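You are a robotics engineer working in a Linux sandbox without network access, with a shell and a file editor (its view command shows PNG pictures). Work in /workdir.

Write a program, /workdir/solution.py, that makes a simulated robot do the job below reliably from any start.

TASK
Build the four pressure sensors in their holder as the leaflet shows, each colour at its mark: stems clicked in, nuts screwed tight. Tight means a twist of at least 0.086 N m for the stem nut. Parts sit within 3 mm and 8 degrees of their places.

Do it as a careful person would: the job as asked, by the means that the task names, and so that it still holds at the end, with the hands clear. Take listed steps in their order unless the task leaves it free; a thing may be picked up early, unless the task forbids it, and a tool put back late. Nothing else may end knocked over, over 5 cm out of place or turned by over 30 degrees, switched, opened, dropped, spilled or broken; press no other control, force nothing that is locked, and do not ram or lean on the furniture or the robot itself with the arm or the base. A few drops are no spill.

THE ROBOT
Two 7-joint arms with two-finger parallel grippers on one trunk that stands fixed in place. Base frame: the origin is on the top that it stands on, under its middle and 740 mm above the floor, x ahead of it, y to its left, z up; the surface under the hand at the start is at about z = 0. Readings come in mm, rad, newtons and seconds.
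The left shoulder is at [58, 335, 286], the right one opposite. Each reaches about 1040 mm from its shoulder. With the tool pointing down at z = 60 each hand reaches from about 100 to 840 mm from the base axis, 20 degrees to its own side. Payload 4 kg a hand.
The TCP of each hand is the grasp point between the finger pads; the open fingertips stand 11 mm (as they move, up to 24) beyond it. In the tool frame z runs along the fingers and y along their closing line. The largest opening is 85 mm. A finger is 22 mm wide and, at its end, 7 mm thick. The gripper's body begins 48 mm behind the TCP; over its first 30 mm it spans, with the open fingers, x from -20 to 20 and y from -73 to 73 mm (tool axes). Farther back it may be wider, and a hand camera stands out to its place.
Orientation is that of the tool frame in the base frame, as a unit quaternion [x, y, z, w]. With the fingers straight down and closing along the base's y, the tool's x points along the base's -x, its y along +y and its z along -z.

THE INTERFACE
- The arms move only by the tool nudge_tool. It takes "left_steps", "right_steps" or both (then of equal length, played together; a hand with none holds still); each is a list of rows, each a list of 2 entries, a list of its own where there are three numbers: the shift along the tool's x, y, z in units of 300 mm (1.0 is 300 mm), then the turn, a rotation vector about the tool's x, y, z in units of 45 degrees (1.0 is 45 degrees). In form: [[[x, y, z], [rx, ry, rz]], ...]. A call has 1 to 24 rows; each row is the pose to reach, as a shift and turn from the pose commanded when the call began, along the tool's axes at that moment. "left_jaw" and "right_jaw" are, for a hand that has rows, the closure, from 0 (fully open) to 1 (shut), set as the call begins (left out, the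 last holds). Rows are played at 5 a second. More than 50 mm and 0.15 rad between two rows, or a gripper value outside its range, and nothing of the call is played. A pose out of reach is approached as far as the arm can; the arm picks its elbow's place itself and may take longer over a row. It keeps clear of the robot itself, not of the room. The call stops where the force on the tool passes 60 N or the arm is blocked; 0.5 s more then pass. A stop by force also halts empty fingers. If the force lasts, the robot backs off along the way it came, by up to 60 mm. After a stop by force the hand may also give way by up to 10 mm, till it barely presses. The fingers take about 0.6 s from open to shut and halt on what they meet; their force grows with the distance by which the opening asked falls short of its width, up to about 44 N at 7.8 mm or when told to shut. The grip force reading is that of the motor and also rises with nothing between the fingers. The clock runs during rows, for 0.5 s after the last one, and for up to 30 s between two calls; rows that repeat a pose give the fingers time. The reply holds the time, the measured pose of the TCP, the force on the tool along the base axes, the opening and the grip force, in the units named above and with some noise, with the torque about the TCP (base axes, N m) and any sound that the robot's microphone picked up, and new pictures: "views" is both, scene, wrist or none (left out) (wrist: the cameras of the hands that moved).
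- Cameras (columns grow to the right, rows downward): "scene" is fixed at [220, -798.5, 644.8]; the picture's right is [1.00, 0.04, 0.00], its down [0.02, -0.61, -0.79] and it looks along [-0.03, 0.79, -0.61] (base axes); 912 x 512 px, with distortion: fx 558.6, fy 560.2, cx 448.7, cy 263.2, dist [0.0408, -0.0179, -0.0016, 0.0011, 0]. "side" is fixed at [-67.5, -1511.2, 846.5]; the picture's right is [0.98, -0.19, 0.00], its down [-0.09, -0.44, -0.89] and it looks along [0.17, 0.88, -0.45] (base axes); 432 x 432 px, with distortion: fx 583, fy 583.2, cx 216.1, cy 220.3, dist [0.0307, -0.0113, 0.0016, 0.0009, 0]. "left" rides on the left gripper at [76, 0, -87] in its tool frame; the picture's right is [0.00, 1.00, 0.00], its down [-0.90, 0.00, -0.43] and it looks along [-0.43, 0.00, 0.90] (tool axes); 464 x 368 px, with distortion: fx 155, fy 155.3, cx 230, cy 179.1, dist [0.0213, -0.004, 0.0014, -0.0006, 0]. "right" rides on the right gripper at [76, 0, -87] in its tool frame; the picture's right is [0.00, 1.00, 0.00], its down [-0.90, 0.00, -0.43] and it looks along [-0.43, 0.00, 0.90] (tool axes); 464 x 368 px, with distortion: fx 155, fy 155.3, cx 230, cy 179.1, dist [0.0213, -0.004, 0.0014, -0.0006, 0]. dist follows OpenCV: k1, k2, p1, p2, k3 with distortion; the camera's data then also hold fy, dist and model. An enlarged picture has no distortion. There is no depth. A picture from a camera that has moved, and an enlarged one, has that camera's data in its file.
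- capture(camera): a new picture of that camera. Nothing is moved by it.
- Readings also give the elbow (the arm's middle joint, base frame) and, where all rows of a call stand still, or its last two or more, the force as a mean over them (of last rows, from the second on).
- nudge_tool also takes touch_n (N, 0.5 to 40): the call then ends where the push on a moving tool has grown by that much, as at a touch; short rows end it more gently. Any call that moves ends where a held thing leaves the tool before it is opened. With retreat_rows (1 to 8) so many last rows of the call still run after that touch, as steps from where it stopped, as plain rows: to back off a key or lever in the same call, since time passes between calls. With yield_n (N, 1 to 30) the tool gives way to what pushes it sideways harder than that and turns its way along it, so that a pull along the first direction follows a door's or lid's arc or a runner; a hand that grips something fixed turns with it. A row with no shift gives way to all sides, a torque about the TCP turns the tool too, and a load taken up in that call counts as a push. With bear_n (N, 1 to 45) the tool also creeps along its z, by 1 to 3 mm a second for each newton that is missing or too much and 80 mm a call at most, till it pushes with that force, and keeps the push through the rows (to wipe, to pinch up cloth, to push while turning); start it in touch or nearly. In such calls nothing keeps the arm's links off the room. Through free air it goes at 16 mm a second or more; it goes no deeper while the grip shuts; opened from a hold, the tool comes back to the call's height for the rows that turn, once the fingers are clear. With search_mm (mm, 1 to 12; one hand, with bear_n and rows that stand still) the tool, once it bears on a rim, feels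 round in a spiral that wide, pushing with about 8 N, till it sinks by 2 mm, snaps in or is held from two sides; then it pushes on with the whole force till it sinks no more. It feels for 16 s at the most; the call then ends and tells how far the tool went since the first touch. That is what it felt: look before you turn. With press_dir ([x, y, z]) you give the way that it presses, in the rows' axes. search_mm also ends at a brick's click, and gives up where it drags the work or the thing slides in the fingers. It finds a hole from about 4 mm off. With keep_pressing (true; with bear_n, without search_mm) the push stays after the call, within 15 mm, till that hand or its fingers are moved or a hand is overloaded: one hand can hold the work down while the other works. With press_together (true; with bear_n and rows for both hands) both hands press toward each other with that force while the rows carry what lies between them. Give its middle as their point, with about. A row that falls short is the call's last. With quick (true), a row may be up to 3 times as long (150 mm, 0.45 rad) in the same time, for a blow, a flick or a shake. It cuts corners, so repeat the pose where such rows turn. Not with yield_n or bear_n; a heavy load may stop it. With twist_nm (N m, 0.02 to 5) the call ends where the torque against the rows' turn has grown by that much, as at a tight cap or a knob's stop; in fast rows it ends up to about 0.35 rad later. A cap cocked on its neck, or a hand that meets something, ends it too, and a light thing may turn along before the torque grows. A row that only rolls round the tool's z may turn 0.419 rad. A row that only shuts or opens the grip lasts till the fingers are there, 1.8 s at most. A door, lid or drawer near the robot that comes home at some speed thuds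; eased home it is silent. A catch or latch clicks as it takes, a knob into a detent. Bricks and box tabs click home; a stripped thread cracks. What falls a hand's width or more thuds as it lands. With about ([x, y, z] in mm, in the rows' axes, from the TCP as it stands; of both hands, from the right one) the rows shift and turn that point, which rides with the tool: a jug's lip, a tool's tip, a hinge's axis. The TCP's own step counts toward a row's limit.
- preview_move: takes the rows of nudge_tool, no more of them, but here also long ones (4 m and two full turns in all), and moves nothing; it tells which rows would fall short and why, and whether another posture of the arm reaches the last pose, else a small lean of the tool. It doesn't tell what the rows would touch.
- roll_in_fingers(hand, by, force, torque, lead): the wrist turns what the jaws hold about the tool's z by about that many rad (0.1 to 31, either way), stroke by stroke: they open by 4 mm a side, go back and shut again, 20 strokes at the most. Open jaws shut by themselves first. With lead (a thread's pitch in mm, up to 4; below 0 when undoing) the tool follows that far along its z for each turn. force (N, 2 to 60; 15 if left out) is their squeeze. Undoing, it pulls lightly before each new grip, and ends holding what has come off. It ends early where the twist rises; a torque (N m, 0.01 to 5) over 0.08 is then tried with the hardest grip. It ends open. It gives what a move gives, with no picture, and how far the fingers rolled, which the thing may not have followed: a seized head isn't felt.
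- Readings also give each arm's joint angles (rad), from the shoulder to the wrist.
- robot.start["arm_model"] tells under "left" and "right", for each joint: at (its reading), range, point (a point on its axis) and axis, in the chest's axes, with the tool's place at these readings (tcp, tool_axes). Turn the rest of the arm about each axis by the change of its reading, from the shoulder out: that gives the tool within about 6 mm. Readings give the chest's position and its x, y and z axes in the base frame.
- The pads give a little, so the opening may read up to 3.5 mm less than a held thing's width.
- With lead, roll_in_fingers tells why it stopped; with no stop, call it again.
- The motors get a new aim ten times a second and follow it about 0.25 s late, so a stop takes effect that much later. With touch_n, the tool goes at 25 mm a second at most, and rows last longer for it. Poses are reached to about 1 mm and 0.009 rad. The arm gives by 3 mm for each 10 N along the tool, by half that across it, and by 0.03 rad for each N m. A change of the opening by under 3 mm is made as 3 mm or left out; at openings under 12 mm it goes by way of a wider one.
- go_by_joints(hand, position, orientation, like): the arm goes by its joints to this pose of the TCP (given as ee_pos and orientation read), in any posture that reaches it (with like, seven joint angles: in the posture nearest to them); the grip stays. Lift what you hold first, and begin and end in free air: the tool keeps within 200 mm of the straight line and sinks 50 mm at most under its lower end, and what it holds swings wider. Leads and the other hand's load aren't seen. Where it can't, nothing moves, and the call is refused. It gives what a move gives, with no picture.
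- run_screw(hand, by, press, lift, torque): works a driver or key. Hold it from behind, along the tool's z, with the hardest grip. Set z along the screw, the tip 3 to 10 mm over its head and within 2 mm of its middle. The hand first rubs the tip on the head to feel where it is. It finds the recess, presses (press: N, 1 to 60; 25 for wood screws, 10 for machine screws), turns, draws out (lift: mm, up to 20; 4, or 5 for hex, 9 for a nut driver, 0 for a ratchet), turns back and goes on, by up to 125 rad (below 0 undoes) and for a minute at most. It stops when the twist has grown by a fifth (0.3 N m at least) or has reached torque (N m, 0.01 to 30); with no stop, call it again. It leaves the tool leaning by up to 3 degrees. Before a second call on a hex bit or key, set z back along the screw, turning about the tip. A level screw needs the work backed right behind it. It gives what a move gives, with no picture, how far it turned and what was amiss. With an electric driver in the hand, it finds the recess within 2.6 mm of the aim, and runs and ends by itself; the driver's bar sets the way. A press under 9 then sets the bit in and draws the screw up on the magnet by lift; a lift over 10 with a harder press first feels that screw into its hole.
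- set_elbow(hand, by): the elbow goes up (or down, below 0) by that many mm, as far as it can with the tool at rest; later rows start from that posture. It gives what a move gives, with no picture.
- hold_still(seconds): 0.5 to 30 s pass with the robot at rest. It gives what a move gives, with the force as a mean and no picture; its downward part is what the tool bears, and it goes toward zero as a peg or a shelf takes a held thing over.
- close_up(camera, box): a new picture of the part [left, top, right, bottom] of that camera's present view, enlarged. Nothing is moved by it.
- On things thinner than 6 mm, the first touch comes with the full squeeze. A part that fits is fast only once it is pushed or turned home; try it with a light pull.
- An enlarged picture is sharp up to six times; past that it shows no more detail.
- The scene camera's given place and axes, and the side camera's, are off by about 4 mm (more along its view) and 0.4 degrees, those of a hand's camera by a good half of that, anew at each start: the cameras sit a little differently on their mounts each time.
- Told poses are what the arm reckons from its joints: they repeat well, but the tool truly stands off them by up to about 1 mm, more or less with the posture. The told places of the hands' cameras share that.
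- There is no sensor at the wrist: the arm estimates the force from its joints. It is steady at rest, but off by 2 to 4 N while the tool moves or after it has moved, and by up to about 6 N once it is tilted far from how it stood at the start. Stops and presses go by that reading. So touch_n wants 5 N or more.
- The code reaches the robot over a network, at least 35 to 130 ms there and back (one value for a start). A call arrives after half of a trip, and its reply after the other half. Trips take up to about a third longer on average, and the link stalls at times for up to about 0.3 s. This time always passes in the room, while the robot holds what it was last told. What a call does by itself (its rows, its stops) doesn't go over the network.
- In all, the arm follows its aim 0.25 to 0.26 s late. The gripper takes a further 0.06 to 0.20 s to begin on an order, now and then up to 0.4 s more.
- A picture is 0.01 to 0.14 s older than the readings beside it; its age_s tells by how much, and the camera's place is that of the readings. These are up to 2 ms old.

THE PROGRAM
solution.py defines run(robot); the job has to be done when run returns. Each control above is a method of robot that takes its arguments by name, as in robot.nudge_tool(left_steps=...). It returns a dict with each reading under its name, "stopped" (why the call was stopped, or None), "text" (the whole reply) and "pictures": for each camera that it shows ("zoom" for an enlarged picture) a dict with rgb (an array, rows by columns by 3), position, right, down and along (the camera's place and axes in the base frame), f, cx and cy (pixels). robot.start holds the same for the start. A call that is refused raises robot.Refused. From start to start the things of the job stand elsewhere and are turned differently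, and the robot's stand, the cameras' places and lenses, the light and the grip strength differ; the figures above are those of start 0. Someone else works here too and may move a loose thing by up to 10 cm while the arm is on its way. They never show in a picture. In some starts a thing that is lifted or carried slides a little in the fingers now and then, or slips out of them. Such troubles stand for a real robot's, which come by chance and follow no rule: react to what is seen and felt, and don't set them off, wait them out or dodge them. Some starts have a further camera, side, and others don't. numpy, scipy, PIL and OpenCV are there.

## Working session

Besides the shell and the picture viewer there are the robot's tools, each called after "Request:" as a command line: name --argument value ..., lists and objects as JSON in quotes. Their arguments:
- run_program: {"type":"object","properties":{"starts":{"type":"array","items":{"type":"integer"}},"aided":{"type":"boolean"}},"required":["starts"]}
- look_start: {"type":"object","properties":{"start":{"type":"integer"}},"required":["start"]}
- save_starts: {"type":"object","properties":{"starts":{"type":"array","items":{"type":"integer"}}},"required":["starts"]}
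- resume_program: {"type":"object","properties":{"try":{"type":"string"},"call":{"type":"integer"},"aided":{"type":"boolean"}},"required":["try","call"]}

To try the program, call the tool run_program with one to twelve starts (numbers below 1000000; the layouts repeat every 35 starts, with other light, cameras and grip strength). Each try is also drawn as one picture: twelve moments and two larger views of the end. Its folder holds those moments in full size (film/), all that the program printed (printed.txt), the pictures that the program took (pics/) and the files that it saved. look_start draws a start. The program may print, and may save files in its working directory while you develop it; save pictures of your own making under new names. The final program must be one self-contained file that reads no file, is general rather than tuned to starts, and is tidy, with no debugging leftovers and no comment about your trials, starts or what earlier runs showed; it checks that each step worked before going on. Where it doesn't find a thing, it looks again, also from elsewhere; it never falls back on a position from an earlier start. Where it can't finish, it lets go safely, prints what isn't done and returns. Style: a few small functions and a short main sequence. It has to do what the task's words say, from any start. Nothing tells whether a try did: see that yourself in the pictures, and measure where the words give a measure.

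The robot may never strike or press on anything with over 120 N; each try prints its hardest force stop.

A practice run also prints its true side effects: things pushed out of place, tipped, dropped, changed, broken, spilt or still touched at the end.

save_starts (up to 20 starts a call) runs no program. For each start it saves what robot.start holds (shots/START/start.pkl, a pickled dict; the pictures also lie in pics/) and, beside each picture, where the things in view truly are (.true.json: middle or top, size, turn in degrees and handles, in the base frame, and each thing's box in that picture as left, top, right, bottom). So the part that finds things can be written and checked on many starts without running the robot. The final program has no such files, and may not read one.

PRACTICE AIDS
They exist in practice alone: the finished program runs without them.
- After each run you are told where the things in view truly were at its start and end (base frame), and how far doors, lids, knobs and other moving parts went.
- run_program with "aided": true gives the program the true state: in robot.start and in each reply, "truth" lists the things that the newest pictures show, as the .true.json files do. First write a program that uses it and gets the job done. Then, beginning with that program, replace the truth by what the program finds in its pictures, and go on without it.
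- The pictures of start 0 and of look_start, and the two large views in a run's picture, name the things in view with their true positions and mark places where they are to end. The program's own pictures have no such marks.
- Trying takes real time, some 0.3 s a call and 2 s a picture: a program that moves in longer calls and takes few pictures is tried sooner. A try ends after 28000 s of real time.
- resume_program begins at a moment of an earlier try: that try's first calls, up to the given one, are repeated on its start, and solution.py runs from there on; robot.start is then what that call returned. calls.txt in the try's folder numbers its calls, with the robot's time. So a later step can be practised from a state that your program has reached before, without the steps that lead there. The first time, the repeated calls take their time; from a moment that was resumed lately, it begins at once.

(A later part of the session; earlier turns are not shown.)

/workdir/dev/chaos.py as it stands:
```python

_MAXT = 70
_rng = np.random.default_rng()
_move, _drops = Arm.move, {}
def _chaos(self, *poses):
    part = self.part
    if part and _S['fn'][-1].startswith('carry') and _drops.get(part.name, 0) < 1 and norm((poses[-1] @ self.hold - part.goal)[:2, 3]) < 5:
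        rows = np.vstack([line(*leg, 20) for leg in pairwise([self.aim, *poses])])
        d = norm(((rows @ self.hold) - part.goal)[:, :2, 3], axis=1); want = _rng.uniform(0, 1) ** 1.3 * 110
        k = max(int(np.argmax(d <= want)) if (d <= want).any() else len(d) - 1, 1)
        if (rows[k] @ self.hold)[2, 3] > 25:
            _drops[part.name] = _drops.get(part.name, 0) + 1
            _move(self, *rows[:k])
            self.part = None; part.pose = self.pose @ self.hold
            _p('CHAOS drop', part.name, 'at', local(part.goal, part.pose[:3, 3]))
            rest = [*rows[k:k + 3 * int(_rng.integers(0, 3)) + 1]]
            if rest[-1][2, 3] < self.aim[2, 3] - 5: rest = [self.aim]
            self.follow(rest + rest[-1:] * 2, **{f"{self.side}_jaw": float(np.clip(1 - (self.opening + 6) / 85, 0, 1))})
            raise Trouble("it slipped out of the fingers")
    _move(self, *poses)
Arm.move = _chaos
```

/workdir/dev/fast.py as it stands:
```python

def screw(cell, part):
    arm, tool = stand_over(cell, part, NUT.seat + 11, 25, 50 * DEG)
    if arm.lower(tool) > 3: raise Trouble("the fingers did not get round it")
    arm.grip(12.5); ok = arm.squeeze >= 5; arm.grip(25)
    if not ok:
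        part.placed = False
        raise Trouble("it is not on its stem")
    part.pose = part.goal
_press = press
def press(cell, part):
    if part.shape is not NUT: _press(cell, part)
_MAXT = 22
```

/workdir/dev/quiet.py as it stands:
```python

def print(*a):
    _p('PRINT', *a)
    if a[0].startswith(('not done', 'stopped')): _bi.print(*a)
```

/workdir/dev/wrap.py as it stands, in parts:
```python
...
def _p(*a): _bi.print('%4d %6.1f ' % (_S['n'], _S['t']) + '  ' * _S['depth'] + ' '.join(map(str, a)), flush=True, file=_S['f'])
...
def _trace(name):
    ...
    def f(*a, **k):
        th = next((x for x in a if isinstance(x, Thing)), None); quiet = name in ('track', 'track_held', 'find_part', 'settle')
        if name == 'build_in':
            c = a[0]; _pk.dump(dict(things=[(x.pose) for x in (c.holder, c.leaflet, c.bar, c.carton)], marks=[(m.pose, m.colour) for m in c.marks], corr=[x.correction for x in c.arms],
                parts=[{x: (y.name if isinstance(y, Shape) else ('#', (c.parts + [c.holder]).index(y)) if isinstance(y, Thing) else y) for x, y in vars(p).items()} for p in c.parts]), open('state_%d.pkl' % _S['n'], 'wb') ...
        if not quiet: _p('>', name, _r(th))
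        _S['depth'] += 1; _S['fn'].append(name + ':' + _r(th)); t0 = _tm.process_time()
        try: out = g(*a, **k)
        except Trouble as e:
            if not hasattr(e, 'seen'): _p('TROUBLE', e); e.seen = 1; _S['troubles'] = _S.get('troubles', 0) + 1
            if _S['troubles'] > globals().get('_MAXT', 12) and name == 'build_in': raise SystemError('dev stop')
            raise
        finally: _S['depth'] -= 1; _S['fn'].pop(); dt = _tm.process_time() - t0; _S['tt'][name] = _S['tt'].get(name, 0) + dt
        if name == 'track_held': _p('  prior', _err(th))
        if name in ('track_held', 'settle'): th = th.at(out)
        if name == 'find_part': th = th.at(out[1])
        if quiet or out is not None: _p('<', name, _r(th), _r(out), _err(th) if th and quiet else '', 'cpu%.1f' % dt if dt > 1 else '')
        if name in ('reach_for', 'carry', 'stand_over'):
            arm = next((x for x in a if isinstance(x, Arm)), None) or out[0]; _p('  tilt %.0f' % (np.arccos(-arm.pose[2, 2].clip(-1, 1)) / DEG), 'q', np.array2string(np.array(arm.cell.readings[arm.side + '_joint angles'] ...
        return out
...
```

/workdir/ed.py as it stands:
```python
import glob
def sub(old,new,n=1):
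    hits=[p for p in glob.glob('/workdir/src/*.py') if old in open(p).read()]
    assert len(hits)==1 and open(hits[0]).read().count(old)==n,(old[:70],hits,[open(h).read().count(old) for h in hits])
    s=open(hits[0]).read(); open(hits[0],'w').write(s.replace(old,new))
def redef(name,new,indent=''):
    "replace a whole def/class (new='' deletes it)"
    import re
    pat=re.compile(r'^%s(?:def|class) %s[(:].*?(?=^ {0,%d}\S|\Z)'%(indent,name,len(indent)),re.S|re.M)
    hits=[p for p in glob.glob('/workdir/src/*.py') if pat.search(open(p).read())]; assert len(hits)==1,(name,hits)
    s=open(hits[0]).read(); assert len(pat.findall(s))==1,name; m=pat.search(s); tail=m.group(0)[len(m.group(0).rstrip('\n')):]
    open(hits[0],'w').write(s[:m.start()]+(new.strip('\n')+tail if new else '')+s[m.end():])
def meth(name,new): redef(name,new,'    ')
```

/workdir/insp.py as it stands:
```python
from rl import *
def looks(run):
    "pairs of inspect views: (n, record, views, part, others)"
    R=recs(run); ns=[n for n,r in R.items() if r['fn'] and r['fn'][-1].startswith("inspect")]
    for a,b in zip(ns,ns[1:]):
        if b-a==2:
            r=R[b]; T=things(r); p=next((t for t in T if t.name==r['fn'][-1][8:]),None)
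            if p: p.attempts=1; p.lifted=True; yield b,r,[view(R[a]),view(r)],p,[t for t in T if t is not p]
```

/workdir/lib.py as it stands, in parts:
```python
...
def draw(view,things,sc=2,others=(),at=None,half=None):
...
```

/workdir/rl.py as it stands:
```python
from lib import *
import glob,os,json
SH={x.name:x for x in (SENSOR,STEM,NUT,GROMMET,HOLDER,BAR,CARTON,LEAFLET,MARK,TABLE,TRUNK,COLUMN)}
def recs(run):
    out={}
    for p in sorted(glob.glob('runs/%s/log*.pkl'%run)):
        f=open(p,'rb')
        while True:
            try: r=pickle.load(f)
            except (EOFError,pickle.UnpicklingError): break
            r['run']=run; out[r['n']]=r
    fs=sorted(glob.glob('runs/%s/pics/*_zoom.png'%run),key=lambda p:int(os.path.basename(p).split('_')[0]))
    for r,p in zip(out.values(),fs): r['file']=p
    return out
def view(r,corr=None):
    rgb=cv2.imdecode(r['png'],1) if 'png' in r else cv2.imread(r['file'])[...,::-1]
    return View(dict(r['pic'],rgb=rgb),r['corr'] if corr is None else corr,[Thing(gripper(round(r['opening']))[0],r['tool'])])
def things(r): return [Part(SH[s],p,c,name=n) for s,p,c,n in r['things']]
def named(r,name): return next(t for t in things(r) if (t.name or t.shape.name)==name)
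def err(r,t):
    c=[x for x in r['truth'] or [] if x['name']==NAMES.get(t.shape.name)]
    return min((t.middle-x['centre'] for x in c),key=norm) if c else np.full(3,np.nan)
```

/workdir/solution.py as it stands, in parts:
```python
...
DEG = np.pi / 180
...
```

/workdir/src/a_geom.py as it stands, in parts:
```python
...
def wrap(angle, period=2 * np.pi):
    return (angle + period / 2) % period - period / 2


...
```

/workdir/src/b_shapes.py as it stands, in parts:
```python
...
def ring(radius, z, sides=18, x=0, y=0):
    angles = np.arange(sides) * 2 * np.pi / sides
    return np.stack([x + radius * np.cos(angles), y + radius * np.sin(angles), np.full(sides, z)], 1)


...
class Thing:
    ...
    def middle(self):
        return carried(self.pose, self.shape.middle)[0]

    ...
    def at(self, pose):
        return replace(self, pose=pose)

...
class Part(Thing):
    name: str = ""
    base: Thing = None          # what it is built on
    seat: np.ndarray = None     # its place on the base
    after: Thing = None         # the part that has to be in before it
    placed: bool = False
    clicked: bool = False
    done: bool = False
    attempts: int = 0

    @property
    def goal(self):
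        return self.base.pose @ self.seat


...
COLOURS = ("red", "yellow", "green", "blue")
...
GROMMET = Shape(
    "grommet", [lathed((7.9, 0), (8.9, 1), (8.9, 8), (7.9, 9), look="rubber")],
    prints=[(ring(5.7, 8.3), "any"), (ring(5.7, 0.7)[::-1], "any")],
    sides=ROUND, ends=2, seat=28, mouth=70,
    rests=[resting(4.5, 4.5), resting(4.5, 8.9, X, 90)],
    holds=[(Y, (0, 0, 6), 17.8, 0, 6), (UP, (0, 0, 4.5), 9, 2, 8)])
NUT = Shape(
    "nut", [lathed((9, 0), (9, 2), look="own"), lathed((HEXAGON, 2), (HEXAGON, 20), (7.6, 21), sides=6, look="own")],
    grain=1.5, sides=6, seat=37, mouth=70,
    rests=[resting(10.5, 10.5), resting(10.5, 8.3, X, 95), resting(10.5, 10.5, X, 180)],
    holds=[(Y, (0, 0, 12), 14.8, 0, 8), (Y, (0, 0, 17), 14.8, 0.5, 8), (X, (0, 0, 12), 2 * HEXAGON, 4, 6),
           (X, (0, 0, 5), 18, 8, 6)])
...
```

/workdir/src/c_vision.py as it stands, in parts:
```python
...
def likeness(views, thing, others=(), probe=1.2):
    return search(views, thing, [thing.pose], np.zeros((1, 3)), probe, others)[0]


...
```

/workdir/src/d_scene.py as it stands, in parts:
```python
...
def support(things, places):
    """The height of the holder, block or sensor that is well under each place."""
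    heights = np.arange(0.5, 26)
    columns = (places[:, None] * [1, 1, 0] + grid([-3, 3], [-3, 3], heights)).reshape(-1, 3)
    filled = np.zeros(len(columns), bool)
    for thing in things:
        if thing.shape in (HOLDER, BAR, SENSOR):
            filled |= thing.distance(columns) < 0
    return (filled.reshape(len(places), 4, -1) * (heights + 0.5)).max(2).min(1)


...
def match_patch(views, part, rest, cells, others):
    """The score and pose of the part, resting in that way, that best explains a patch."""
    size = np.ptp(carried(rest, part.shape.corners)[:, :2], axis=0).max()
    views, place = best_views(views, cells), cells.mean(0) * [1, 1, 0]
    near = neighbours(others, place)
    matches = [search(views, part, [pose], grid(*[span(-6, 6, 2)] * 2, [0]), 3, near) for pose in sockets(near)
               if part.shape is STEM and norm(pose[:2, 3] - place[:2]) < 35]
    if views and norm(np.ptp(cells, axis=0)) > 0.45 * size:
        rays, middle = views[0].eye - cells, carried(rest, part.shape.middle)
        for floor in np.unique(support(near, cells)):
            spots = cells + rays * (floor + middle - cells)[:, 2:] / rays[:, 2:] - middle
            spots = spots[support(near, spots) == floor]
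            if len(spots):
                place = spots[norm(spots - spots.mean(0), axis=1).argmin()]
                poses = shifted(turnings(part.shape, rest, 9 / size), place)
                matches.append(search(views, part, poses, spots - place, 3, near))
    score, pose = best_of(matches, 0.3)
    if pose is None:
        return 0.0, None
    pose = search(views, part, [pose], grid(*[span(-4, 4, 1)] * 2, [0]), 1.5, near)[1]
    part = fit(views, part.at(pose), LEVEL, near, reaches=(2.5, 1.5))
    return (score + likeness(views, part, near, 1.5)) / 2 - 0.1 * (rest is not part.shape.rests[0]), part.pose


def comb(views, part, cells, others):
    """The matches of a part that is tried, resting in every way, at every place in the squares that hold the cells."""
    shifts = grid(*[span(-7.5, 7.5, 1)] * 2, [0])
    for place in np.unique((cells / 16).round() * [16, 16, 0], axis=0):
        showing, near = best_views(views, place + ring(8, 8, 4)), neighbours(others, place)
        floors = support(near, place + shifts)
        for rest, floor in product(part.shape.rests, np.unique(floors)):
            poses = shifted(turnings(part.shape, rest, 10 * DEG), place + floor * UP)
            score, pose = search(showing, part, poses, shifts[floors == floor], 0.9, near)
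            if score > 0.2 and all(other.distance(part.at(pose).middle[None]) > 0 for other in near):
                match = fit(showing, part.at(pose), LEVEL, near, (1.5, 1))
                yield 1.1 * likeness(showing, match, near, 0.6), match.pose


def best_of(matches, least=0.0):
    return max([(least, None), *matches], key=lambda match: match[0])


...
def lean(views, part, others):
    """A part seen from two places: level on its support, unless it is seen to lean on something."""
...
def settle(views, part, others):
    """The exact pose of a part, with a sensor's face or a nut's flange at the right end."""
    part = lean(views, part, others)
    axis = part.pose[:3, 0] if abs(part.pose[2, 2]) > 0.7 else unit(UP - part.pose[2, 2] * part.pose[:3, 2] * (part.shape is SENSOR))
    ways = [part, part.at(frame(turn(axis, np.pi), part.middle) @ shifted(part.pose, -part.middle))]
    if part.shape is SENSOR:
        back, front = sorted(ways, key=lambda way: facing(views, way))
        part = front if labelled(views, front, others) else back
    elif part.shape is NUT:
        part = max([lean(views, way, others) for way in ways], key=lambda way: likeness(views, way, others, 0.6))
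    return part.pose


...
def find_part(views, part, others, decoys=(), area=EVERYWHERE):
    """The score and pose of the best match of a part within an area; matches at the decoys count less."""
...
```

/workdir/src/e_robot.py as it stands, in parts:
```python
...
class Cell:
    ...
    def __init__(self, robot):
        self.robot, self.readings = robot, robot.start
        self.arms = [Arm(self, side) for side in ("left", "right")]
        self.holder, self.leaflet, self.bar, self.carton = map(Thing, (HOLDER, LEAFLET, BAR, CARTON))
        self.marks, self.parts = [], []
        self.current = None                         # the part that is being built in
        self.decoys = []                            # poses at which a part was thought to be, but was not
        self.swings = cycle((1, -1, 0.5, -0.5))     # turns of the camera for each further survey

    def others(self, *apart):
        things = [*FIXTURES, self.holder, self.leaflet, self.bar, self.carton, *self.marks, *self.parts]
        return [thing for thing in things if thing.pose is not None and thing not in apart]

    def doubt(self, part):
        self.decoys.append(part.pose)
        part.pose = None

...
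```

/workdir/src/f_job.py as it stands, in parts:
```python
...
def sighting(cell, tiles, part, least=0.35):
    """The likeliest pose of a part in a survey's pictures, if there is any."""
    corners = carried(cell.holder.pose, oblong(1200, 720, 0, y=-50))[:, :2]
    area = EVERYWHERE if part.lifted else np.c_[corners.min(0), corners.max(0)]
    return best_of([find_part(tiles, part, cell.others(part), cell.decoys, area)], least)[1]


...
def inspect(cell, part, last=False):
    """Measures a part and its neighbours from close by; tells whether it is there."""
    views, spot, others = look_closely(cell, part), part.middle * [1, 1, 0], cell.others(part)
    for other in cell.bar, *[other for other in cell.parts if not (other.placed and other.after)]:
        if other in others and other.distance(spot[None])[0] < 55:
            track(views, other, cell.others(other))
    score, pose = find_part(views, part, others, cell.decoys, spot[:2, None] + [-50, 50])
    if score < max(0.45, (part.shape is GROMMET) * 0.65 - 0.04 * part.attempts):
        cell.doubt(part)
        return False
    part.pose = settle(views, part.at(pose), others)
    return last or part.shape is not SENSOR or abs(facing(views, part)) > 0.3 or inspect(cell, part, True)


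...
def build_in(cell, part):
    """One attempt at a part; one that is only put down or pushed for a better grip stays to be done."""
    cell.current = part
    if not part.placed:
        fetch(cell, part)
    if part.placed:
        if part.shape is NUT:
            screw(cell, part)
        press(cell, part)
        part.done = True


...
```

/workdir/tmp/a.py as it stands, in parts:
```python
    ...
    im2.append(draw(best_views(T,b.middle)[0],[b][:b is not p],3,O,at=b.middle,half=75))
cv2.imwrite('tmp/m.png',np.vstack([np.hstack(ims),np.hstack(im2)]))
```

```bash
cd /workdir && ./lg 025_start6 488 511 150 | grep -v "find_part\|inspect\|settle\|track [a-z]* sensor \|stem block"; ./ev 025_start8 0 9999 125 | awk '/build_in/{g=($0~/red nut/)} g' | head -12
```

```text
 488 804.3 . nudge r 19 [532.5 -334.3 366.4] F [-0.5 1. 0.2] Tz -0.18 o0.0 g26 
 490 809.1 . nudge l 20 [316.6 -185. 62.4] F [1.3 1.3 0.3] Tz -0.08 o15.1 g0 
 491 810.7 . nudge l 3 {'left_jaw': 0.31} [316.6 -184.9 62.5] F [1.2 1.1 0.2] Tz -0.07 o58.8 g0 
 491 810.7 < reach_for green sensor's stem left,[-15.6 -9.7 23.5],54.40 cpu7.9
 491 810.7 tilt 3 q [1.2 0.87 0.23 1.36 -0.27 0.94 -0.39]
 492 810.7 < track green sensor's stem 0.78 [320.9 -188.2 6.4] ax[-0.34 -0.94 -0.1 ] ERR[-1.1 -0.2 0.4] 
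 493 812.1 . nudge l 3 [317.3 -183.7 62.2] F [0.8 0.6 0.5] Tz -0.08 o58.8 g0 
 494 816.9 . nudge l 21 {'touch_n': 6} [315.9 -185.1 24.1] F [-0.3 -0.3 2. ] Tz 0.06 o58.8 g0 
 495 818.6 . nudge l 3 {'left_jaw': 0.47} [316.9 -186.4 27.5] F [0.7 -0.7 6.7] Tz -0.01 o46.1 g1 
 496 820.6 . nudge l 3 {'left_jaw': 0.3} [316.8 -186.4 27.7] F [0.7 -0.4 1.5] Tz -0.02 o60.0 g0 
 496 820.6 TROUBLE the fingers did not get hold of it
 496 820.6 > build_in green sensor's stem
 498 824.9 . nudge l 16 [377.5 -124.7 119. ] F [0.4 0.3 -0.2] Tz 0.01 o60.0 g0 
 500 826.4 . nudge l 4 [303.6 -104.5 119.7] F [1.4 -0.6 1.1] Tz -0.06 o60.0 g0 
 501 826.4 > pick green sensor's stem
 501 826.4 > reach_for green sensor's stem
 503 839.4 . nudge l 20 [535.1 333.4 365.3] F [-0.1 0.1 0.8] Tz 0.05 o60.0 g0 
 505 843.4 . nudge r 16 [313.4 -192.1 62.2] F [0.5 0. 0.7] Tz -0.19 o0.0 g26 
 506 845.0 . nudge r 3 {'right_jaw': 0.31} [313.6 -192. 62.3] F [0.3 0. 0.8] Tz -0.18 o58.5 g0 
 506 845.0 < reach_for green sensor's stem right,[-15.6 -9.7 23.5],54.40 cpu7.9
 506 845.0 tilt 3 q [0.46 0.46 -0.05 2.3 0.08 0.43 -1.08]
 507 845.0 < track green sensor's stem 0.79 [317.5 -196.2 6.4] ax[-0.34 -0.93 -0.1 ] ERR[-1.5 -0.2 0.4] 
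 508 846.4 . nudge r 3 [314.5 -191.7 62.2] F [-1.4 0.1 0. ] Tz -0.16 o58.5 g0 
 509 851.2 . nudge r 21 {'touch_n': 6} [313.5 -193.3 24.3] F [0.2 2.1 0.5] Tz 0.03 o58.5 g0 
 510 853.0 . nudge r 3 {'right_jaw': 0.47} [315.2 -190.5 28.5] F [-0.7 4.6 14.2] Tz -0.06 o43.5 g5 
 511 855.3 . nudge r 3 {'right_jaw': 0.3} [315. -190.8 29.5] F [-1.7 0.1 1. ] Tz -0.09 o60.0 g0 
 511 855.3 TROUBLE the fingers did not get hold of it
 511 855.3 > build_in green sensor's stem
1958 > build_in red nut
1965 < seen 0.97 red nut  [196. -277.6 10.5] ax[0. 0. 1.] ERR[-0. -0.6 -0.5] 
1976 CHAOS drop red nut at [-17.5 -30.2 48.3]
1977 TROUBLE it slipped out of the fingers
1977 > build_in red nut
1982 < find_part red nut 0.37 [334.2 -1.8 18.5] ax[0. 0. 1.] ERR[2.2 -3.8 2.5] 
1993 < find_part red nut 0.57 [331.1 -0.8 18.5] ax[0. 0. 1.] ERR[-0.9 -2.8 2.5]
1993 < find_part yellow grommet 0.33 [411.2 19.3 19.5] ax[0. 0. 1.] ERR[31.2 -5.7 -13.5]
1999 < seen 0.47 red nut  [331.4 1.1 28.9] ax[0.06 0.18 0.98] ERR[-0.6 -0.9 12.9] 
2008 TROUBLE the fingers did not get hold of it
2008 > build_in red nut
2013 < find_part red nut 0.39 [334.4 38.4 18.5] ax[0. 0. 1.] ERR[5.4 40.4 2.5] 
```

```bash
cd /workdir && python3 - <<'E'
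from ed import *
meth('doubt','')
sub('''    return best_of([find_part(tiles, part, cell.others(part), cell.decoys, area)], least)[1]
''','''    score, pose = find_part(tiles, part, cell.others(part), [*cell.decoys, *part.sightings], area)
    if score > least:
        part.sightings += (pose,)
        return pose
''')
sub('''"""The likeliest pose of a part in a survey's pictures, if there is any."""''','''"""The likeliest pose of a part in a survey's pictures, if there is any; earlier sightings count less."""''')
sub('''    placed: bool = False
    clicked''','''    sightings: tuple = ()
    placed: bool = False
    clicked''')
sub('''# poses at which a part was thought to be, but was not''','''# poses at which the fingers have closed on nothing''')
sub('''    if score < max(0.45, (part.shape is GROMMET) * 0.65 - 0.04 * part.attempts):
        cell.doubt(part)
        return False
    part.pose = settle(views, part.at(pose), others)
''','''    part.pose = settle(views, part.at(pose), others) if score > 0.3 else None
    if score < 0.45 and (part.pose is None or likeness(views, part, others, 0.7) < 1 - score):
        part.pose = None
        return False
''')
s=open('dev/wrap.py').read()
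s=s.replace("if name in ('track_held', 'settle'): th = th.at(out)","if name == 'settle': th = th.at(out); _p('  likeness %.2f' % likeness(a[0], th, a[2], 0.7))")
open('dev/wrap.py','w').write(s)
E
cp tmp/scene*.pkl /tmp/ ; timeout 560 python3 t_all.py "range(35)" | grep -E "grommet|MISS|^s|^n" | cut -c1-200; cp /tmp/scene*.pkl tmp/
```

```text
13 H0.91 -90 L0.73 B0.94 C0.57 [dark grommet 0.64 -1.00 [-6. -1.  4.] tz0.0] [dark grommet 0.60 0.68 [-1.  2. -0.] tz1.0] 3+26s
sensor 138 min [0.62 0.61] mean [ 0.85  0.9   0.19 -0.05 -0.5 ] std [0.08 0.08 0.96 0.88 0.  ]
stem 140 min [0.44 0.47] mean [0.83 0.85 0.13 0.16 0.15] std [0.1  0.11 1.07 1.04 1.04]
grommet 140 min [ 0.6 -1. ] mean [ 0.81  0.73 -0.3   0.44 -0.47] std [0.08 0.16 1.09 0.84 0.37]
nut 140 min [0.59 0.48] mean [ 0.9   0.9  -0.12 -0.08 -0.5 ] std [0.07 0.08 1.07 0.96 0.  ]
```

```bash
cd /workdir && ./mk dev/fast.py dev/quiet.py dev/chaos.py
```

```text
stopped: smoke not done: everything calls 11 sim 0 real 0 cpu 0 {} 1620 solution.py
```

Request:
run_program --starts '[17,19,20,21]' --aided true

```text
start 17: the program ran to its end; ended at 1987 s after 1252 calls; force stops 0; side effects: none; picture: runs/028_start17/film.png
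truly, at the start (base frame, mm): wheel sensor middle [261.0, 197.0, 9.0], turned 111.0 degrees; rubber grommet middle [528.0, 360.0, 5.0], turned -151.0 degrees; wheel sensor middle [293.0, 311.0, 9.0], turned 43.0 degrees; rubber grommet middle [308.0, -19.0, 5.0], turned -97.0 degrees; wheel sensor middle [476.0, 153.0, 9.0], turned 159.0 degrees; rubber grommet middle [300.0, -58.0, 5.0], turned -46.0 degrees; wheel sensor middle [414.0, 272.0, 9.0], turned -141.0 degrees; rubber grommet middle [268.0, 111.0, 5.0], turned -136.0 degrees; sensor stem middle [413.0, -288.0, 6.0], turned 16.0 degrees; stem nut middle [184.0, -231.0, 11.0], turned -85.0 degrees; sensor stem middle [421.0, -360.0, 6.0], turned 49.0 degrees; stem nut middle [229.0, -228.0, 11.0], turned -8.0 degrees; sensor stem middle [475.0, -190.0, 6.0], turned 8.0 degrees; stem nut middle [228.0, -364.0, 11.0], turned -149.0 degrees; sensor stem middle [437.0, -215.0, 6.0], turned -38.0 degrees; stem nut middle [448.0, -102.0, 11.0], turned -103.0 degrees
truly, at the end (base frame, mm): wheel sensor middle [381.0, 126.0, 17.0], turned 90.0 degrees; rubber grommet middle [381.0, -85.0, 33.0], turned -167.0 degrees; wheel sensor middle [381.0, 56.0, 17.0], turned -90.0 degrees; rubber grommet middle [381.0, -16.0, 33.0], turned -98.0 degrees; wheel sensor middle [381.0, -15.0, 17.0], turned 90.0 degrees; rubber grommet middle [381.0, 55.0, 33.0], turned 117.0 degrees; wheel sensor middle [380.0, -86.0, 17.0], turned 90.0 degrees; rubber grommet middle [381.0, 126.0, 33.0], turned -62.0 degrees; sensor stem middle [381.0, 126.0, 43.0], turned 45.0 degrees; stem nut middle [381.0, 126.0, 54.0], turned -74.0 degrees; sensor stem middle [381.0, 56.0, 43.0], turned 166.0 degrees; stem nut middle [381.0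, 51.0, 72.0], turned 34.0 degrees; sensor stem middle [381.0, -15.0, 43.0], turned -135.0 degrees; stem nut middle [381.0, -15.0, 54.0], turned -15.0 degrees; sensor stem middle [380.0, -86.0, 43.0], turned 166.0 degrees; stem nut middle [380.0, -86.0, 54.0], turned -119.0 degrees
not done: nothing
calls 1252 sim 1987 real 1716 cpu 202 {'find_part': 79, 'inspect': 61, 'reach_for': 82, 'pick': 84, 'carry': 16, 'build_in': 172}

start 19: the program ran to its end; ended at 3542 s after 2261 calls; force stops 1, the hardest at 60 N; side effects: none; picture: runs/028_start19/film.png
truly, at the start (base frame, mm): wheel sensor middle [129.0, 149.0, 9.0], turned 61.0 degrees; rubber grommet middle [292.0, 296.0, 5.0], turned -154.0 degrees; wheel sensor middle [163.0, 262.0, 9.0], turned -9.0 degrees; rubber grommet middle [104.0, -103.0, 5.0], turned -108.0 degrees; wheel sensor middle [281.0, 230.0, 9.0], turned -55.0 degrees; rubber grommet middle [157.0, -56.0, 5.0], turned 111.0 degrees; wheel sensor middle [448.0, 357.0, 9.0], turned 97.0 degrees; rubber grommet middle [379.0, 36.0, 5.0], turned -82.0 degrees; sensor stem middle [324.0, -305.0, 6.0], turned -29.0 degrees; stem nut middle [84.0, -169.0, 11.0], turned -64.0 degrees; sensor stem middle [315.0, -343.0, 6.0], turned -24.0 degrees; stem nut middle [126.0, -249.0, 11.0], turned -15.0 degrees; sensor stem middle [382.0, -167.0, 6.0], turned -54.0 degrees; stem nut middle [165.0, -381.0, 11.0], turned -76.0 degrees; sensor stem middle [329.0, -253.0, 6.0], turned -96.0 degrees; stem nut middle [207.0, -19.0, 11.0], turned 109.0 degrees
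truly, at the end (base frame, mm): wheel sensor middle [281.0, 125.0, 17.0], turned 90.0 degrees; rubber grommet middle [279.0, -15.0, 33.0], turned 46.0 degrees; wheel sensor middle [280.0, 55.0, 17.0], turned -90.0 degrees; rubber grommet middle [280.0, 125.0, 33.0], turned 150.0 degrees; wheel sensor middle [280.0, -15.0, 17.0], turned -89.0 degrees; rubber grommet middle [280.0, 55.0, 33.0], turned 121.0 degrees; wheel sensor middle [281.0, -86.0, 17.0], turned 90.0 degrees; rubber grommet middle [280.0, -86.0, 33.0], turned -57.0 degrees; sensor stem middle [281.0, 125.0, 43.0], turned -179.0 degrees; stem nut middle [341.0, 260.0, 8.0], turned 57.0 degrees; sensor stem middle [280.0, 55.0, 43.0], turned -120.0 degrees; stem nut middle [280.0, 55.0, 54.0], turned -120.0 degrees; sensor stem middle [280.0, -15.0, 43.0], turned 148.0 degrees; stem nut middle [280.0, -15.0, 54.0], turned 103.0 degrees; sensor stem middle [281.0, -86.0, 43.0], turned 47.0 degrees; stem nut middle [281.0, -86.0, 54.0], turned 90.0 degrees
not done: red sensor's nut
calls 2261 sim 3542 real 2960 cpu 284 {'find_part': 76, 'inspect': 66, 'reach_for': 107, 'pick': 110, 'carry': 72, 'build_in': 264}

start 20: the program ran to its end; ended at 2198 s after 1434 calls; force stops 0; side effects: none; picture: runs/028_start20/film.png
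truly, at the start (base frame, mm): wheel sensor middle [150.0, 79.0, 9.0], turned -18.0 degrees; rubber grommet middle [245.0, -131.0, 5.0], turned 7.0 degrees; wheel sensor middle [167.0, 276.0, 9.0], turned 178.0 degrees; rubber grommet middle [443.0, -55.0, 5.0], turned 39.0 degrees; wheel sensor middle [237.0, 203.0, 9.0], turned 16.0 degrees; rubber grommet middle [394.0, -277.0, 5.0], turned -55.0 degrees; wheel sensor middle [468.0, 350.0, 9.0], turned 93.0 degrees; rubber grommet middle [186.0, -173.0, 5.0], turned 65.0 degrees; sensor stem middle [310.0, -399.0, 6.0], turned -13.0 degrees; stem nut middle [101.0, -208.0, 11.0], turned -161.0 degrees; sensor stem middle [383.0, -502.0, 6.0], turned -154.0 degrees; stem nut middle [136.0, -313.0, 11.0], turned 0.0 degrees; sensor stem middle [345.0, -227.0, 14.0], turned 159.0 degrees; stem nut middle [220.0, -302.0, 11.0], turned 149.0 degrees; sensor stem middle [311.0, -349.0, 6.0], turned -96.0 degrees; stem nut middle [327.0, -293.0, 11.0], turned 18.0 degrees
truly, at the end (base frame, mm): wheel sensor middle [380.0, 24.0, 17.0], turned -90.0 degrees; rubber grommet middle [380.0, -46.0, 33.0], turned 45.0 degrees; wheel sensor middle [380.0, -45.0, 17.0], turned -91.0 degrees; rubber grommet middle [380.0, -184.0, 33.0], turned 118.0 degrees; wheel sensor middle [380.0, -116.0, 17.0], turned -90.0 degrees; rubber grommet middle [380.0, -115.0, 33.0], turned -138.0 degrees; wheel sensor middle [380.0, -185.0, 17.0], turned 90.0 degrees; rubber grommet middle [381.0, 24.0, 33.0], turned 1.0 degrees; sensor stem middle [380.0, 24.0, 43.0], turned 104.0 degrees; stem nut middle [380.0, 24.0, 54.0], turned -164.0 degrees; sensor stem middle [380.0, -45.0, 43.0], turned -75.0 degrees; stem nut middle [380.0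, -45.0, 54.0], turned 29.0 degrees; sensor stem middle [380.0, -116.0, 43.0], turned 133.0 degrees; stem nut middle [380.0, -116.0, 54.0], turned 75.0 degrees; sensor stem middle [380.0, -185.0, 43.0], turned 178.0 degrees; stem nut middle [380.0, -185.0, 54.0], turned 166.0 degrees
not done: nothing
calls 1434 sim 2198 real 1811 cpu 186 {'find_part': 75, 'inspect': 66, 'reach_for': 63, 'pick': 65, 'build_in': 160, 'carry': 23}

start 21: the program ran to its end; ended at 2655 s after 1634 calls; force stops 1, the hardest at 60 N; side effects: none; picture: runs/028_start21/film.png
truly, at the start (base frame, mm): wheel sensor middle [233.0, 56.0, 9.0], turned -116.0 degrees; rubber grommet middle [249.0, -137.0, 5.0], turned 170.0 degrees; wheel sensor middle [234.0, 232.0, 9.0], turned -172.0 degrees; rubber grommet middle [267.0, -221.0, 5.0], turned -65.0 degrees; wheel sensor middle [341.0, 220.0, 9.0], turned -99.0 degrees; rubber grommet middle [126.0, 35.0, 5.0], turned -36.0 degrees; wheel sensor middle [425.0, 177.0, 9.0], turned -10.0 degrees; rubber grommet middle [192.0, -55.0, 5.0], turned -97.0 degrees; sensor stem middle [396.0, -373.0, 6.0], turned -18.0 degrees; stem nut middle [144.0, -295.0, 11.0], turned -151.0 degrees; sensor stem middle [434.0, -432.0, 6.0], turned -88.0 degrees; stem nut middle [199.0, -361.0, 11.0], turned -80.0 degrees; sensor stem middle [454.0, -282.0, 6.0], turned -12.0 degrees; stem nut middle [375.0, -518.0, 11.0], turned 81.0 degrees; sensor stem middle [395.0, -291.0, 6.0], turned 169.0 degrees; stem nut middle [278.0, -308.0, 11.0], turned 172.0 degrees
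truly, at the end (base frame, mm): wheel sensor middle [381.0, 24.0, 17.0], turned -90.0 degrees; rubber grommet middle [379.0, -116.0, 33.0], turned 165.0 degrees; wheel sensor middle [380.0, -45.0, 17.0], turned -90.0 degrees; rubber grommet middle [379.0, -186.0, 33.0], turned -170.0 degrees; wheel sensor middle [379.0, -116.0, 17.0], turned -90.0 degrees; rubber grommet middle [381.0, 24.0, 33.0], turned 33.0 degrees; wheel sensor middle [379.0, -186.0, 17.0], turned -90.0 degrees; rubber grommet middle [380.0, -45.0, 33.0], turned 45.0 degrees; sensor stem middle [381.0, 24.0, 43.0], turned -119.0 degrees; stem nut middle [381.0, 24.0, 54.0], turned -163.0 degrees; sensor stem middle [380.0, -45.0, 43.0], turned 164.0 degrees; stem nut middle [380.0, -45.0, 54.0], turned 150.0 degrees; sensor stem middle [379.0, -116.0, 43.0], turned 157.0 degrees; stem nut middle [379.0, -116.0, 54.0], turned -105.0 degrees; sensor stem middle [379.0, -186.0, 43.0], turned 83.0 degrees; stem nut middle [379.0, -186.0, 54.0], turned 121.0 degrees
not done: nothing
calls 1634 sim 2655 real 2279 cpu 241 {'find_part': 49, 'inspect': 45, 'reach_for': 91, 'pick': 93, 'carry': 33, 'build_in': 219, 'shove': 44}
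```

```bash
cd /workdir; for s in 17 19 20 21; do echo == $s; grep PRINT runs/028_start$s/log.txt | grep -v slipped | sed -e 's/^ *[0-9]* *[0-9.]* *PRINT //; s/ sensor.s//' | cut -c1-90 | uniq -c; done; ./tb 028_start19 "60 N|passed 60" 7 2 1 190; echo; ./tb 028_start21 "60 N|passed 60" 7 2 1 190
```

```text
== 17
      1 yellow grommet: the fingers did not get hold of it
      1 yellow grommet: no hand can get at it
      5 green grommet: the fingers did not get hold of it
      1 red nut: it does not go in
      2 red nut: the fingers did not get hold of it
      1 yellow nut: it is not to be seen
      1 yellow nut: the fingers did not get round it
      1 not done: nothing
== 19
      1 green stem: the fingers did not get hold of it
      2 yellow grommet: the fingers did not get hold of it
      1 green grommet: the fingers did not get hold of it
      2 green grommet: the left arm fell short (stopped in row 1 (left hand): the arm was blocked 
      1 green grommet: the left arm fell short (stopped in row 2 (left hand): the arm was blocked 
      6 red nut: the fingers did not get hold of it
      1 red nut: it does not go in
      2 yellow nut: the fingers did not get hold of it
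      1 yellow nut: it does not go in
      2 yellow nut: the fingers did not get hold of it
      6 green nut: the fingers did not get hold of it
      1 green nut: it does not go in
      2 blue nut: it does not go in
      1 blue nut: the fingers did not get hold of it
      1 blue nut: it does not go in
      1 blue nut: the fingers did not get hold of it
      1 not done: red nut
== 20
      1 red sensor: it is no longer there
      1 red stem: it is no longer there
      1 yellow stem: the fingers did not get hold of it
      1 green stem: the fingers did not get hold of it
      2 blue stem: the fingers did not get hold of it
      2 yellow nut: the fingers did not get hold of it
      2 green nut: the fingers did not get hold of it
      1 green nut: it does not go in
      1 green nut: the fingers did not get hold of it
      1 blue nut: the fingers did not get hold of it
      1 not done: nothing
== 21
      1 yellow stem: the fingers did not get hold of it
      2 red nut: the fingers did not get hold of it
      2 red nut: it does not go in
      1 red nut: the fingers did not get hold of it
      1 red nut: it does not go in
      4 red nut: the fingers did not get hold of it
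      1 yellow nut: no hand can get at it
      1 green nut: no hand can get at it
      1 blue nut: the fingers did not get hold of it
      1 yellow nut: it does not go in
      1 not done: nothing
1916 3013.3 . nudge l 7 [115.4 23.5 67.5] F [1.9 1.2 1.1] Tz -0.06 o20.9 g0 
1917 3014.7 . nudge l 3 {left_jaw: 0.7} [115.5 23.5 67.5] F [2. 1.2 1.3] Tz -0.06 o26.0 g0 
1917 3014.7 < reach_for blue sensors nut left,[4.6 0. 29.2],14.80 
1917 3014.7 tilt 15 q [0.95 0.51 -0.24 2.24 -0.29 0.48 2.07]
1918 3014.7 < track blue sensors nut 0.51 [106.6 24.4 10.5] ax[0. 0. 1.] ERR[-1.4 -0.6 2.5] 
1919 3016.1 . nudge l 3 [111.4 24.9 67. ] F [0.8 0.8 1.4] Tz 0.17 o26.0 g0 
1920 3020.9 . nudge l 21 {touch_n: 6} [111.3 24.6 28.9] F [1.5 -0.7 1.6] Tz 0.10 o26.0 g0 
1921 3022.1 . nudge l 3 {left_jaw: 0.93} [112.2 23.8 31.3] F [1.3 -0.8 5.9] Tz 0.05 o16.7 g41 stopped in row 2 (left hand): the force on the tool passed its limit at 60 N (the readings are f
1921 3022.1 < pick blue sensors nut left 
1921 3022.1 > carry 

1549 2499.8 . nudge r 23 [411. -138. 78.6] F [-0.2 2.3 0.6] Tz 0.06 o28.5 g0 
1550 2501.2 . nudge r 3 {right_jaw: 0.72} [411. -138. 78.6] F [-0.3 2.2 0.5] Tz 0.06 o23.2 g0 
1550 2501.2 < reach_for green sensors nut right,[0. -0.1 -17. ],18.00 cpu6.5
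1550 2501.2 tilt 15 q [0.18 0.65 -0.21 1.85 -0.14 0.81 1.84]
1551 2501.2 < track green sensors nut 0.75 [408.2 -138.2 13.4] ax[-0.15 0.05 -0.99] ERR[-0.8 -1.2 -12.6] 
1552 2502.4 . nudge r 3 [415.8 -136.9 78. ] F [-0.7 2.5 0.9] Tz 0.25 o23.2 g0 
1553 2507.2 . nudge r 21 {touch_n: 6} [411.9 -139.4 40.6] F [0.4 2. 1.4] Tz 0.27 o23.2 g0 
1554 2508.1 . nudge r 3 {right_jaw: 0.89} [411.8 -139.7 41.6] F [0.2 0.9 -0.6] Tz 0.18 o16.8 g30 stopped in row 1 (right hand): the force on the tool passed its limit at 60 N (the readings a
1554 2508.1 < pick green sensors nut right cpu6.5
1554 2508.1 > carry 
```

```bash
cd /workdir && cat > nd.py <<'E'
from insp import *
def cases(runs,shape):
    for run in runs:
        last=None
        for n,r,V,p,O in looks(run):
            if p.shape is shape and 'png' in r and r['truth']:
                T=[t for t in r['truth'] if t['name']==NAMES[shape.name]]
                t=T[COLOURS.index(p.colour)] if len(T)==4 and shape is not GROMMET else min(T,key=lambda t:norm((p.middle-t['centre'])[:2]))
                if abs(p.middle-t['centre'])[:2].max()<45 and (last is None or norm(np.subtract(t['centre'],last))>6):
                    last=t['centre']; yield '%s:%d'%(run[9:],n),V,p,O,t
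def runs(*pre): return sorted(os.path.basename(p) for x in pre for p in glob.glob('runs/%s_*'%x))
def sheet(ims,k):
    ims=ims+[ims[0]*0]*(-len(ims)%k); cv2.imwrite('tmp/m.png',np.vstack([np.hstack(ims[i:i+k]) for i in range(0,len(ims),k)]))
E
cat > tmp/n1.py <<'E'
from nd import *
ims=[]
for tag,V,p,O,t in cases(runs('028'),NUT):
    s,pose=find_part(V,p,O,(),p.middle[:2,None]+[-50,50]); q=p.at(settle(V,p.at(pose),O) if s>0.3 else None)
    e=norm(q.middle-t['centre']) if s>0.3 else -1; tilt=np.arccos(q.pose[2,2].clip(-1,1))/DEG if s>0.3 else -1
    im=draw(V[0],[q],1,O,at=t['centre'],half=66); ok=e<2.5 and abs(tilt-t['tilt'])<12
    cv2.putText(im,tag+' %.2f'%s,(2,12),0,.42,(0,255,0) if ok else (255,0,255)); cv2.putText(im,'t%d/%d e%.0f'%(tilt,t['tilt'],e),(2,128),0,.42,(255,255,255)); ims.append(im)
print(len(ims)); sheet(ims,9)
E
python3 - < tmp/n1.py
```

```text
46
```

View /workdir/tmp/m.png

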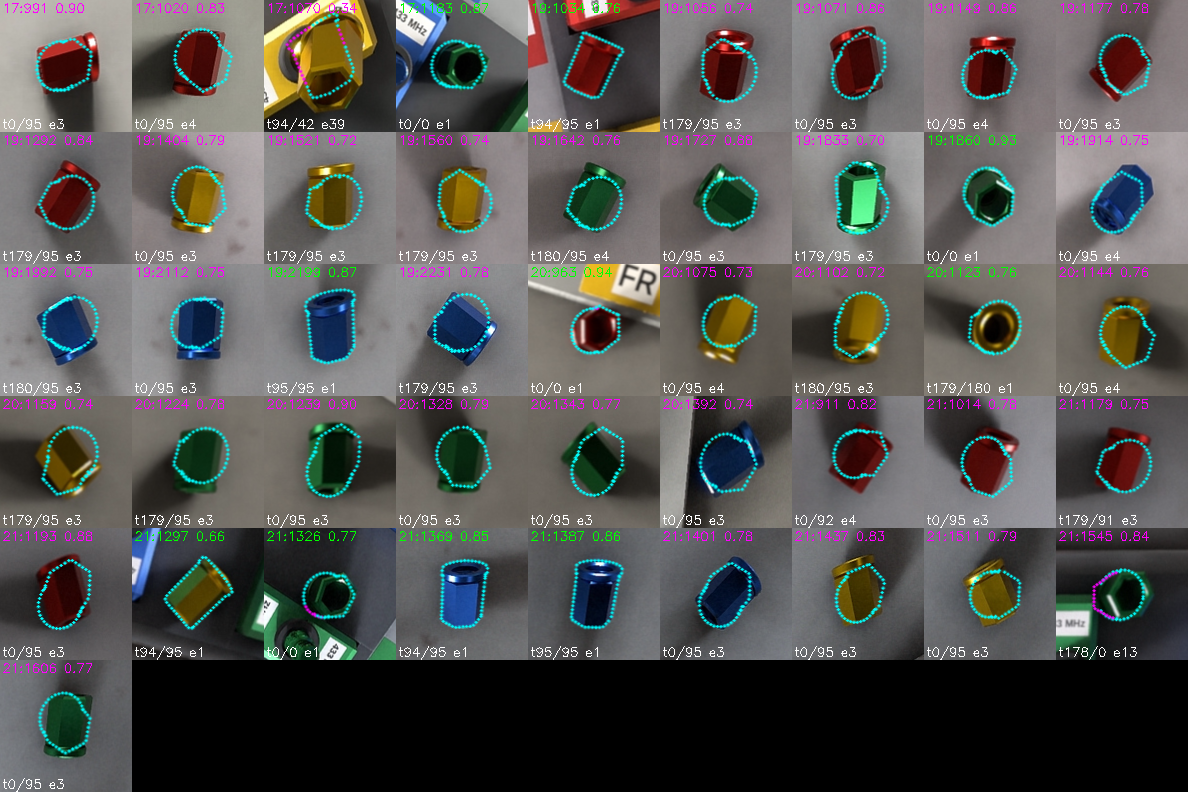

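```bash
cd /workdir && python3 - <<'E'
from ed import *
sub('''"""The height of the holder, block or sensor that is well under each place."""''','''"""The heights of the table, holder, block or sensor at four points closely round each place."""''')
sub('(heights + 0.5)).max(2).min(1)','(heights + 0.5)).max(2)')
sub('for floor in np.unique(support(near, cells)):','for floor in np.unique(support(near, cells).min(1)):')
sub('spots[support(near, spots) == floor]','spots[support(near, spots).min(1) == floor]')
sub('shifts[floors == floor], 0.9','shifts[(floors == floor).any(1)], 0.9')
sub('''    part = lean(views, part, others)
    axis =''','''    if part.shape is NUT:
        part = part.at(best_of([(0.1, part.pose), *comb(views, part, part.middle + ring(5, 0), others)])[1])
    part = lean(views, part, others)
    axis =''')
E
sed -i 's/^    cv2.putText(im,tag/    if not ok: cv2.putText(im,tag/' tmp/n1.py; time python3 - < tmp/n1.py; ./ev 028_start17 0 9999 125 | awk '/build_in/{g=($0~/(green|yellow) grommet/)} g' | grep -v build_in | head -32; ./tb 028_start19 "was blocked" 9 6 1 190
```

```text
3
620 < seen 0.90 yellow grommet  [298.3 -57.4 4.5] ax[0. 0. 1.] ERR[-1.7 0.6 -0.5] 
629 TROUBLE the fingers did not get hold of it
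634 < seen 0.78 yellow grommet  [298.4 -57.4 4.5] ax[0. 0. 1.] ERR[-1.6 0.6 -0.5] 
645 CHAOS drop yellow grommet at [-10.6 -13.8 56.1]
646 TROUBLE it slipped out of the fingers
652 < seen 0.57 yellow grommet  [311.9 7.5 8.9] ax[1. 0.05 0. ] ERR[3.9 26.5 3.9] 
652 TROUBLE no hand can get at it
652 > shove yellow grommet
663 < seen 0.86 green grommet  [278. -41. 4.5] ax[0. 0. 1.] ERR[-22. 17. -0.5] 
672 CHAOS drop green grommet at [-100.9 -27. 16.1]
673 TROUBLE it slipped out of the fingers
678 < seen 0.78 green grommet  [306.7 -18.3 4.5] ax[0. 0. 1.] ERR[-1.3 0.7 -0.5] 
689 TROUBLE the fingers did not get hold of it
694 < seen 0.83 green grommet  [307.6 -17.9 4.5] ax[0. 0. 1.] ERR[-0.4 1.1 -0.5] 
703 TROUBLE the fingers did not get hold of it
708 < seen 0.86 green grommet  [307.5 -18.8 4.5] ax[0. 0. 1.] ERR[-0.5 0.2 -0.5] 
721 TROUBLE the fingers did not get hold of it
726 < seen 0.83 green grommet  [306.5 -18.5 4.5] ax[0. 0. 1.] ERR[-1.5 0.5 -0.5] 
735 TROUBLE the fingers did not get hold of it
741 < seen 0.91 green grommet  [306.5 -18.5 4.5] ax[0. 0. 1.] ERR[-1.5 0.5 -0.5] 
751 TROUBLE the fingers did not get hold of it
756 < seen 0.83 green grommet  [307.9 -18. 4.5] ax[0. 0. 1.] ERR[-0.1 1. -0.5] 
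766 < carry [380.6 -14.4 28. ],True 
854 < seen 0.37 yellow grommet  [333.8 -10.6 12.5] ax[0. 0. 1.] ERR[-46.2 4.4 -20.5] 
866 < find_part yellow grommet 0.52 [290.6 -38.9 4.5] ax[0. 0. 1.] ERR[-1.4 0.1 -0.5]
871 < seen 0.78 yellow grommet  [290.2 -38.8 4.5] ax[0. 0. 1.] ERR[-1.8 0.2 -0.5] 
880 < carry [379. 55.8 28. ],True 
 906 1507.0 > insert 
 907 1507.0 < track green sensor 0.28 [278.8 -15.6 16.5] ax[1. -0.01 0. ] ERR[-1.2 0.4 -0.5] 
 908 1508.3 . nudge l 3 [262.1 -24.8 92.5] F [-1.6 2.5 -3.3] Tz -0.59 o16.1 g2 
 909 1513.8 . nudge l 24 {touch_n: 6} [262.2 -24.4 48. ] F [-1.7 3.5 -3.1] Tz -0.36 o17.2 g7 
 910 1515.4 . nudge l 4 {touch_n: 6} [262.1 -25. 45.3] F [-0.7 1.3 -3. ] Tz -0.14 o17.2 g8 TOUCH4
 911 1516.7 . nudge l 3 {touch_n: 6} [262. -25. 45.3] F [-0.1 1.2 -3.1] Tz -0.08 o17.2 g8 TOUCH3
 912 1518.1 . nudge l 3 {left_jaw: 0.67} [262. -25. 45.2] F [0.3 1.3 -3.5] Tz -0.11 o27.9 g0 
 912 1518.1 > press green sensors grommet
 912 1518.1 > stand_over green sensors grommet
 914 1519.0 . nudge l 24 [262. -24.9 45.2] F [-0.6 0.3 -3. ] Tz -0.22 o27.9 g0 stopped in row 1 (left hand): the arm was blocked (arm near the robots body)
 914 1519.0 TROUBLE the left arm fell short (stopped in row 1 (left hand): the arm was blocked (arm near the robots body)
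 914 1519.0 PRINT green sensors grommet: the left arm fell short (stopped in row 1 (left hand): the arm was blocked (arm near the robots body)
 914 1519.0 > build_in green sensors grommet
 914 1519.0 > press green sensors grommet
 914 1519.0 > stand_over green sensors grommet
 916 1520.0 . nudge l 24 [262.1 -24.9 45.2] F [-0.9 3.3 -3.4] Tz -0.56 o27.9 g0 stopped in row 1 (left hand): the arm was blocked (arm near the robots body)
real	0m54.230s
user	1m0.157s
sys	0m0.185s
```

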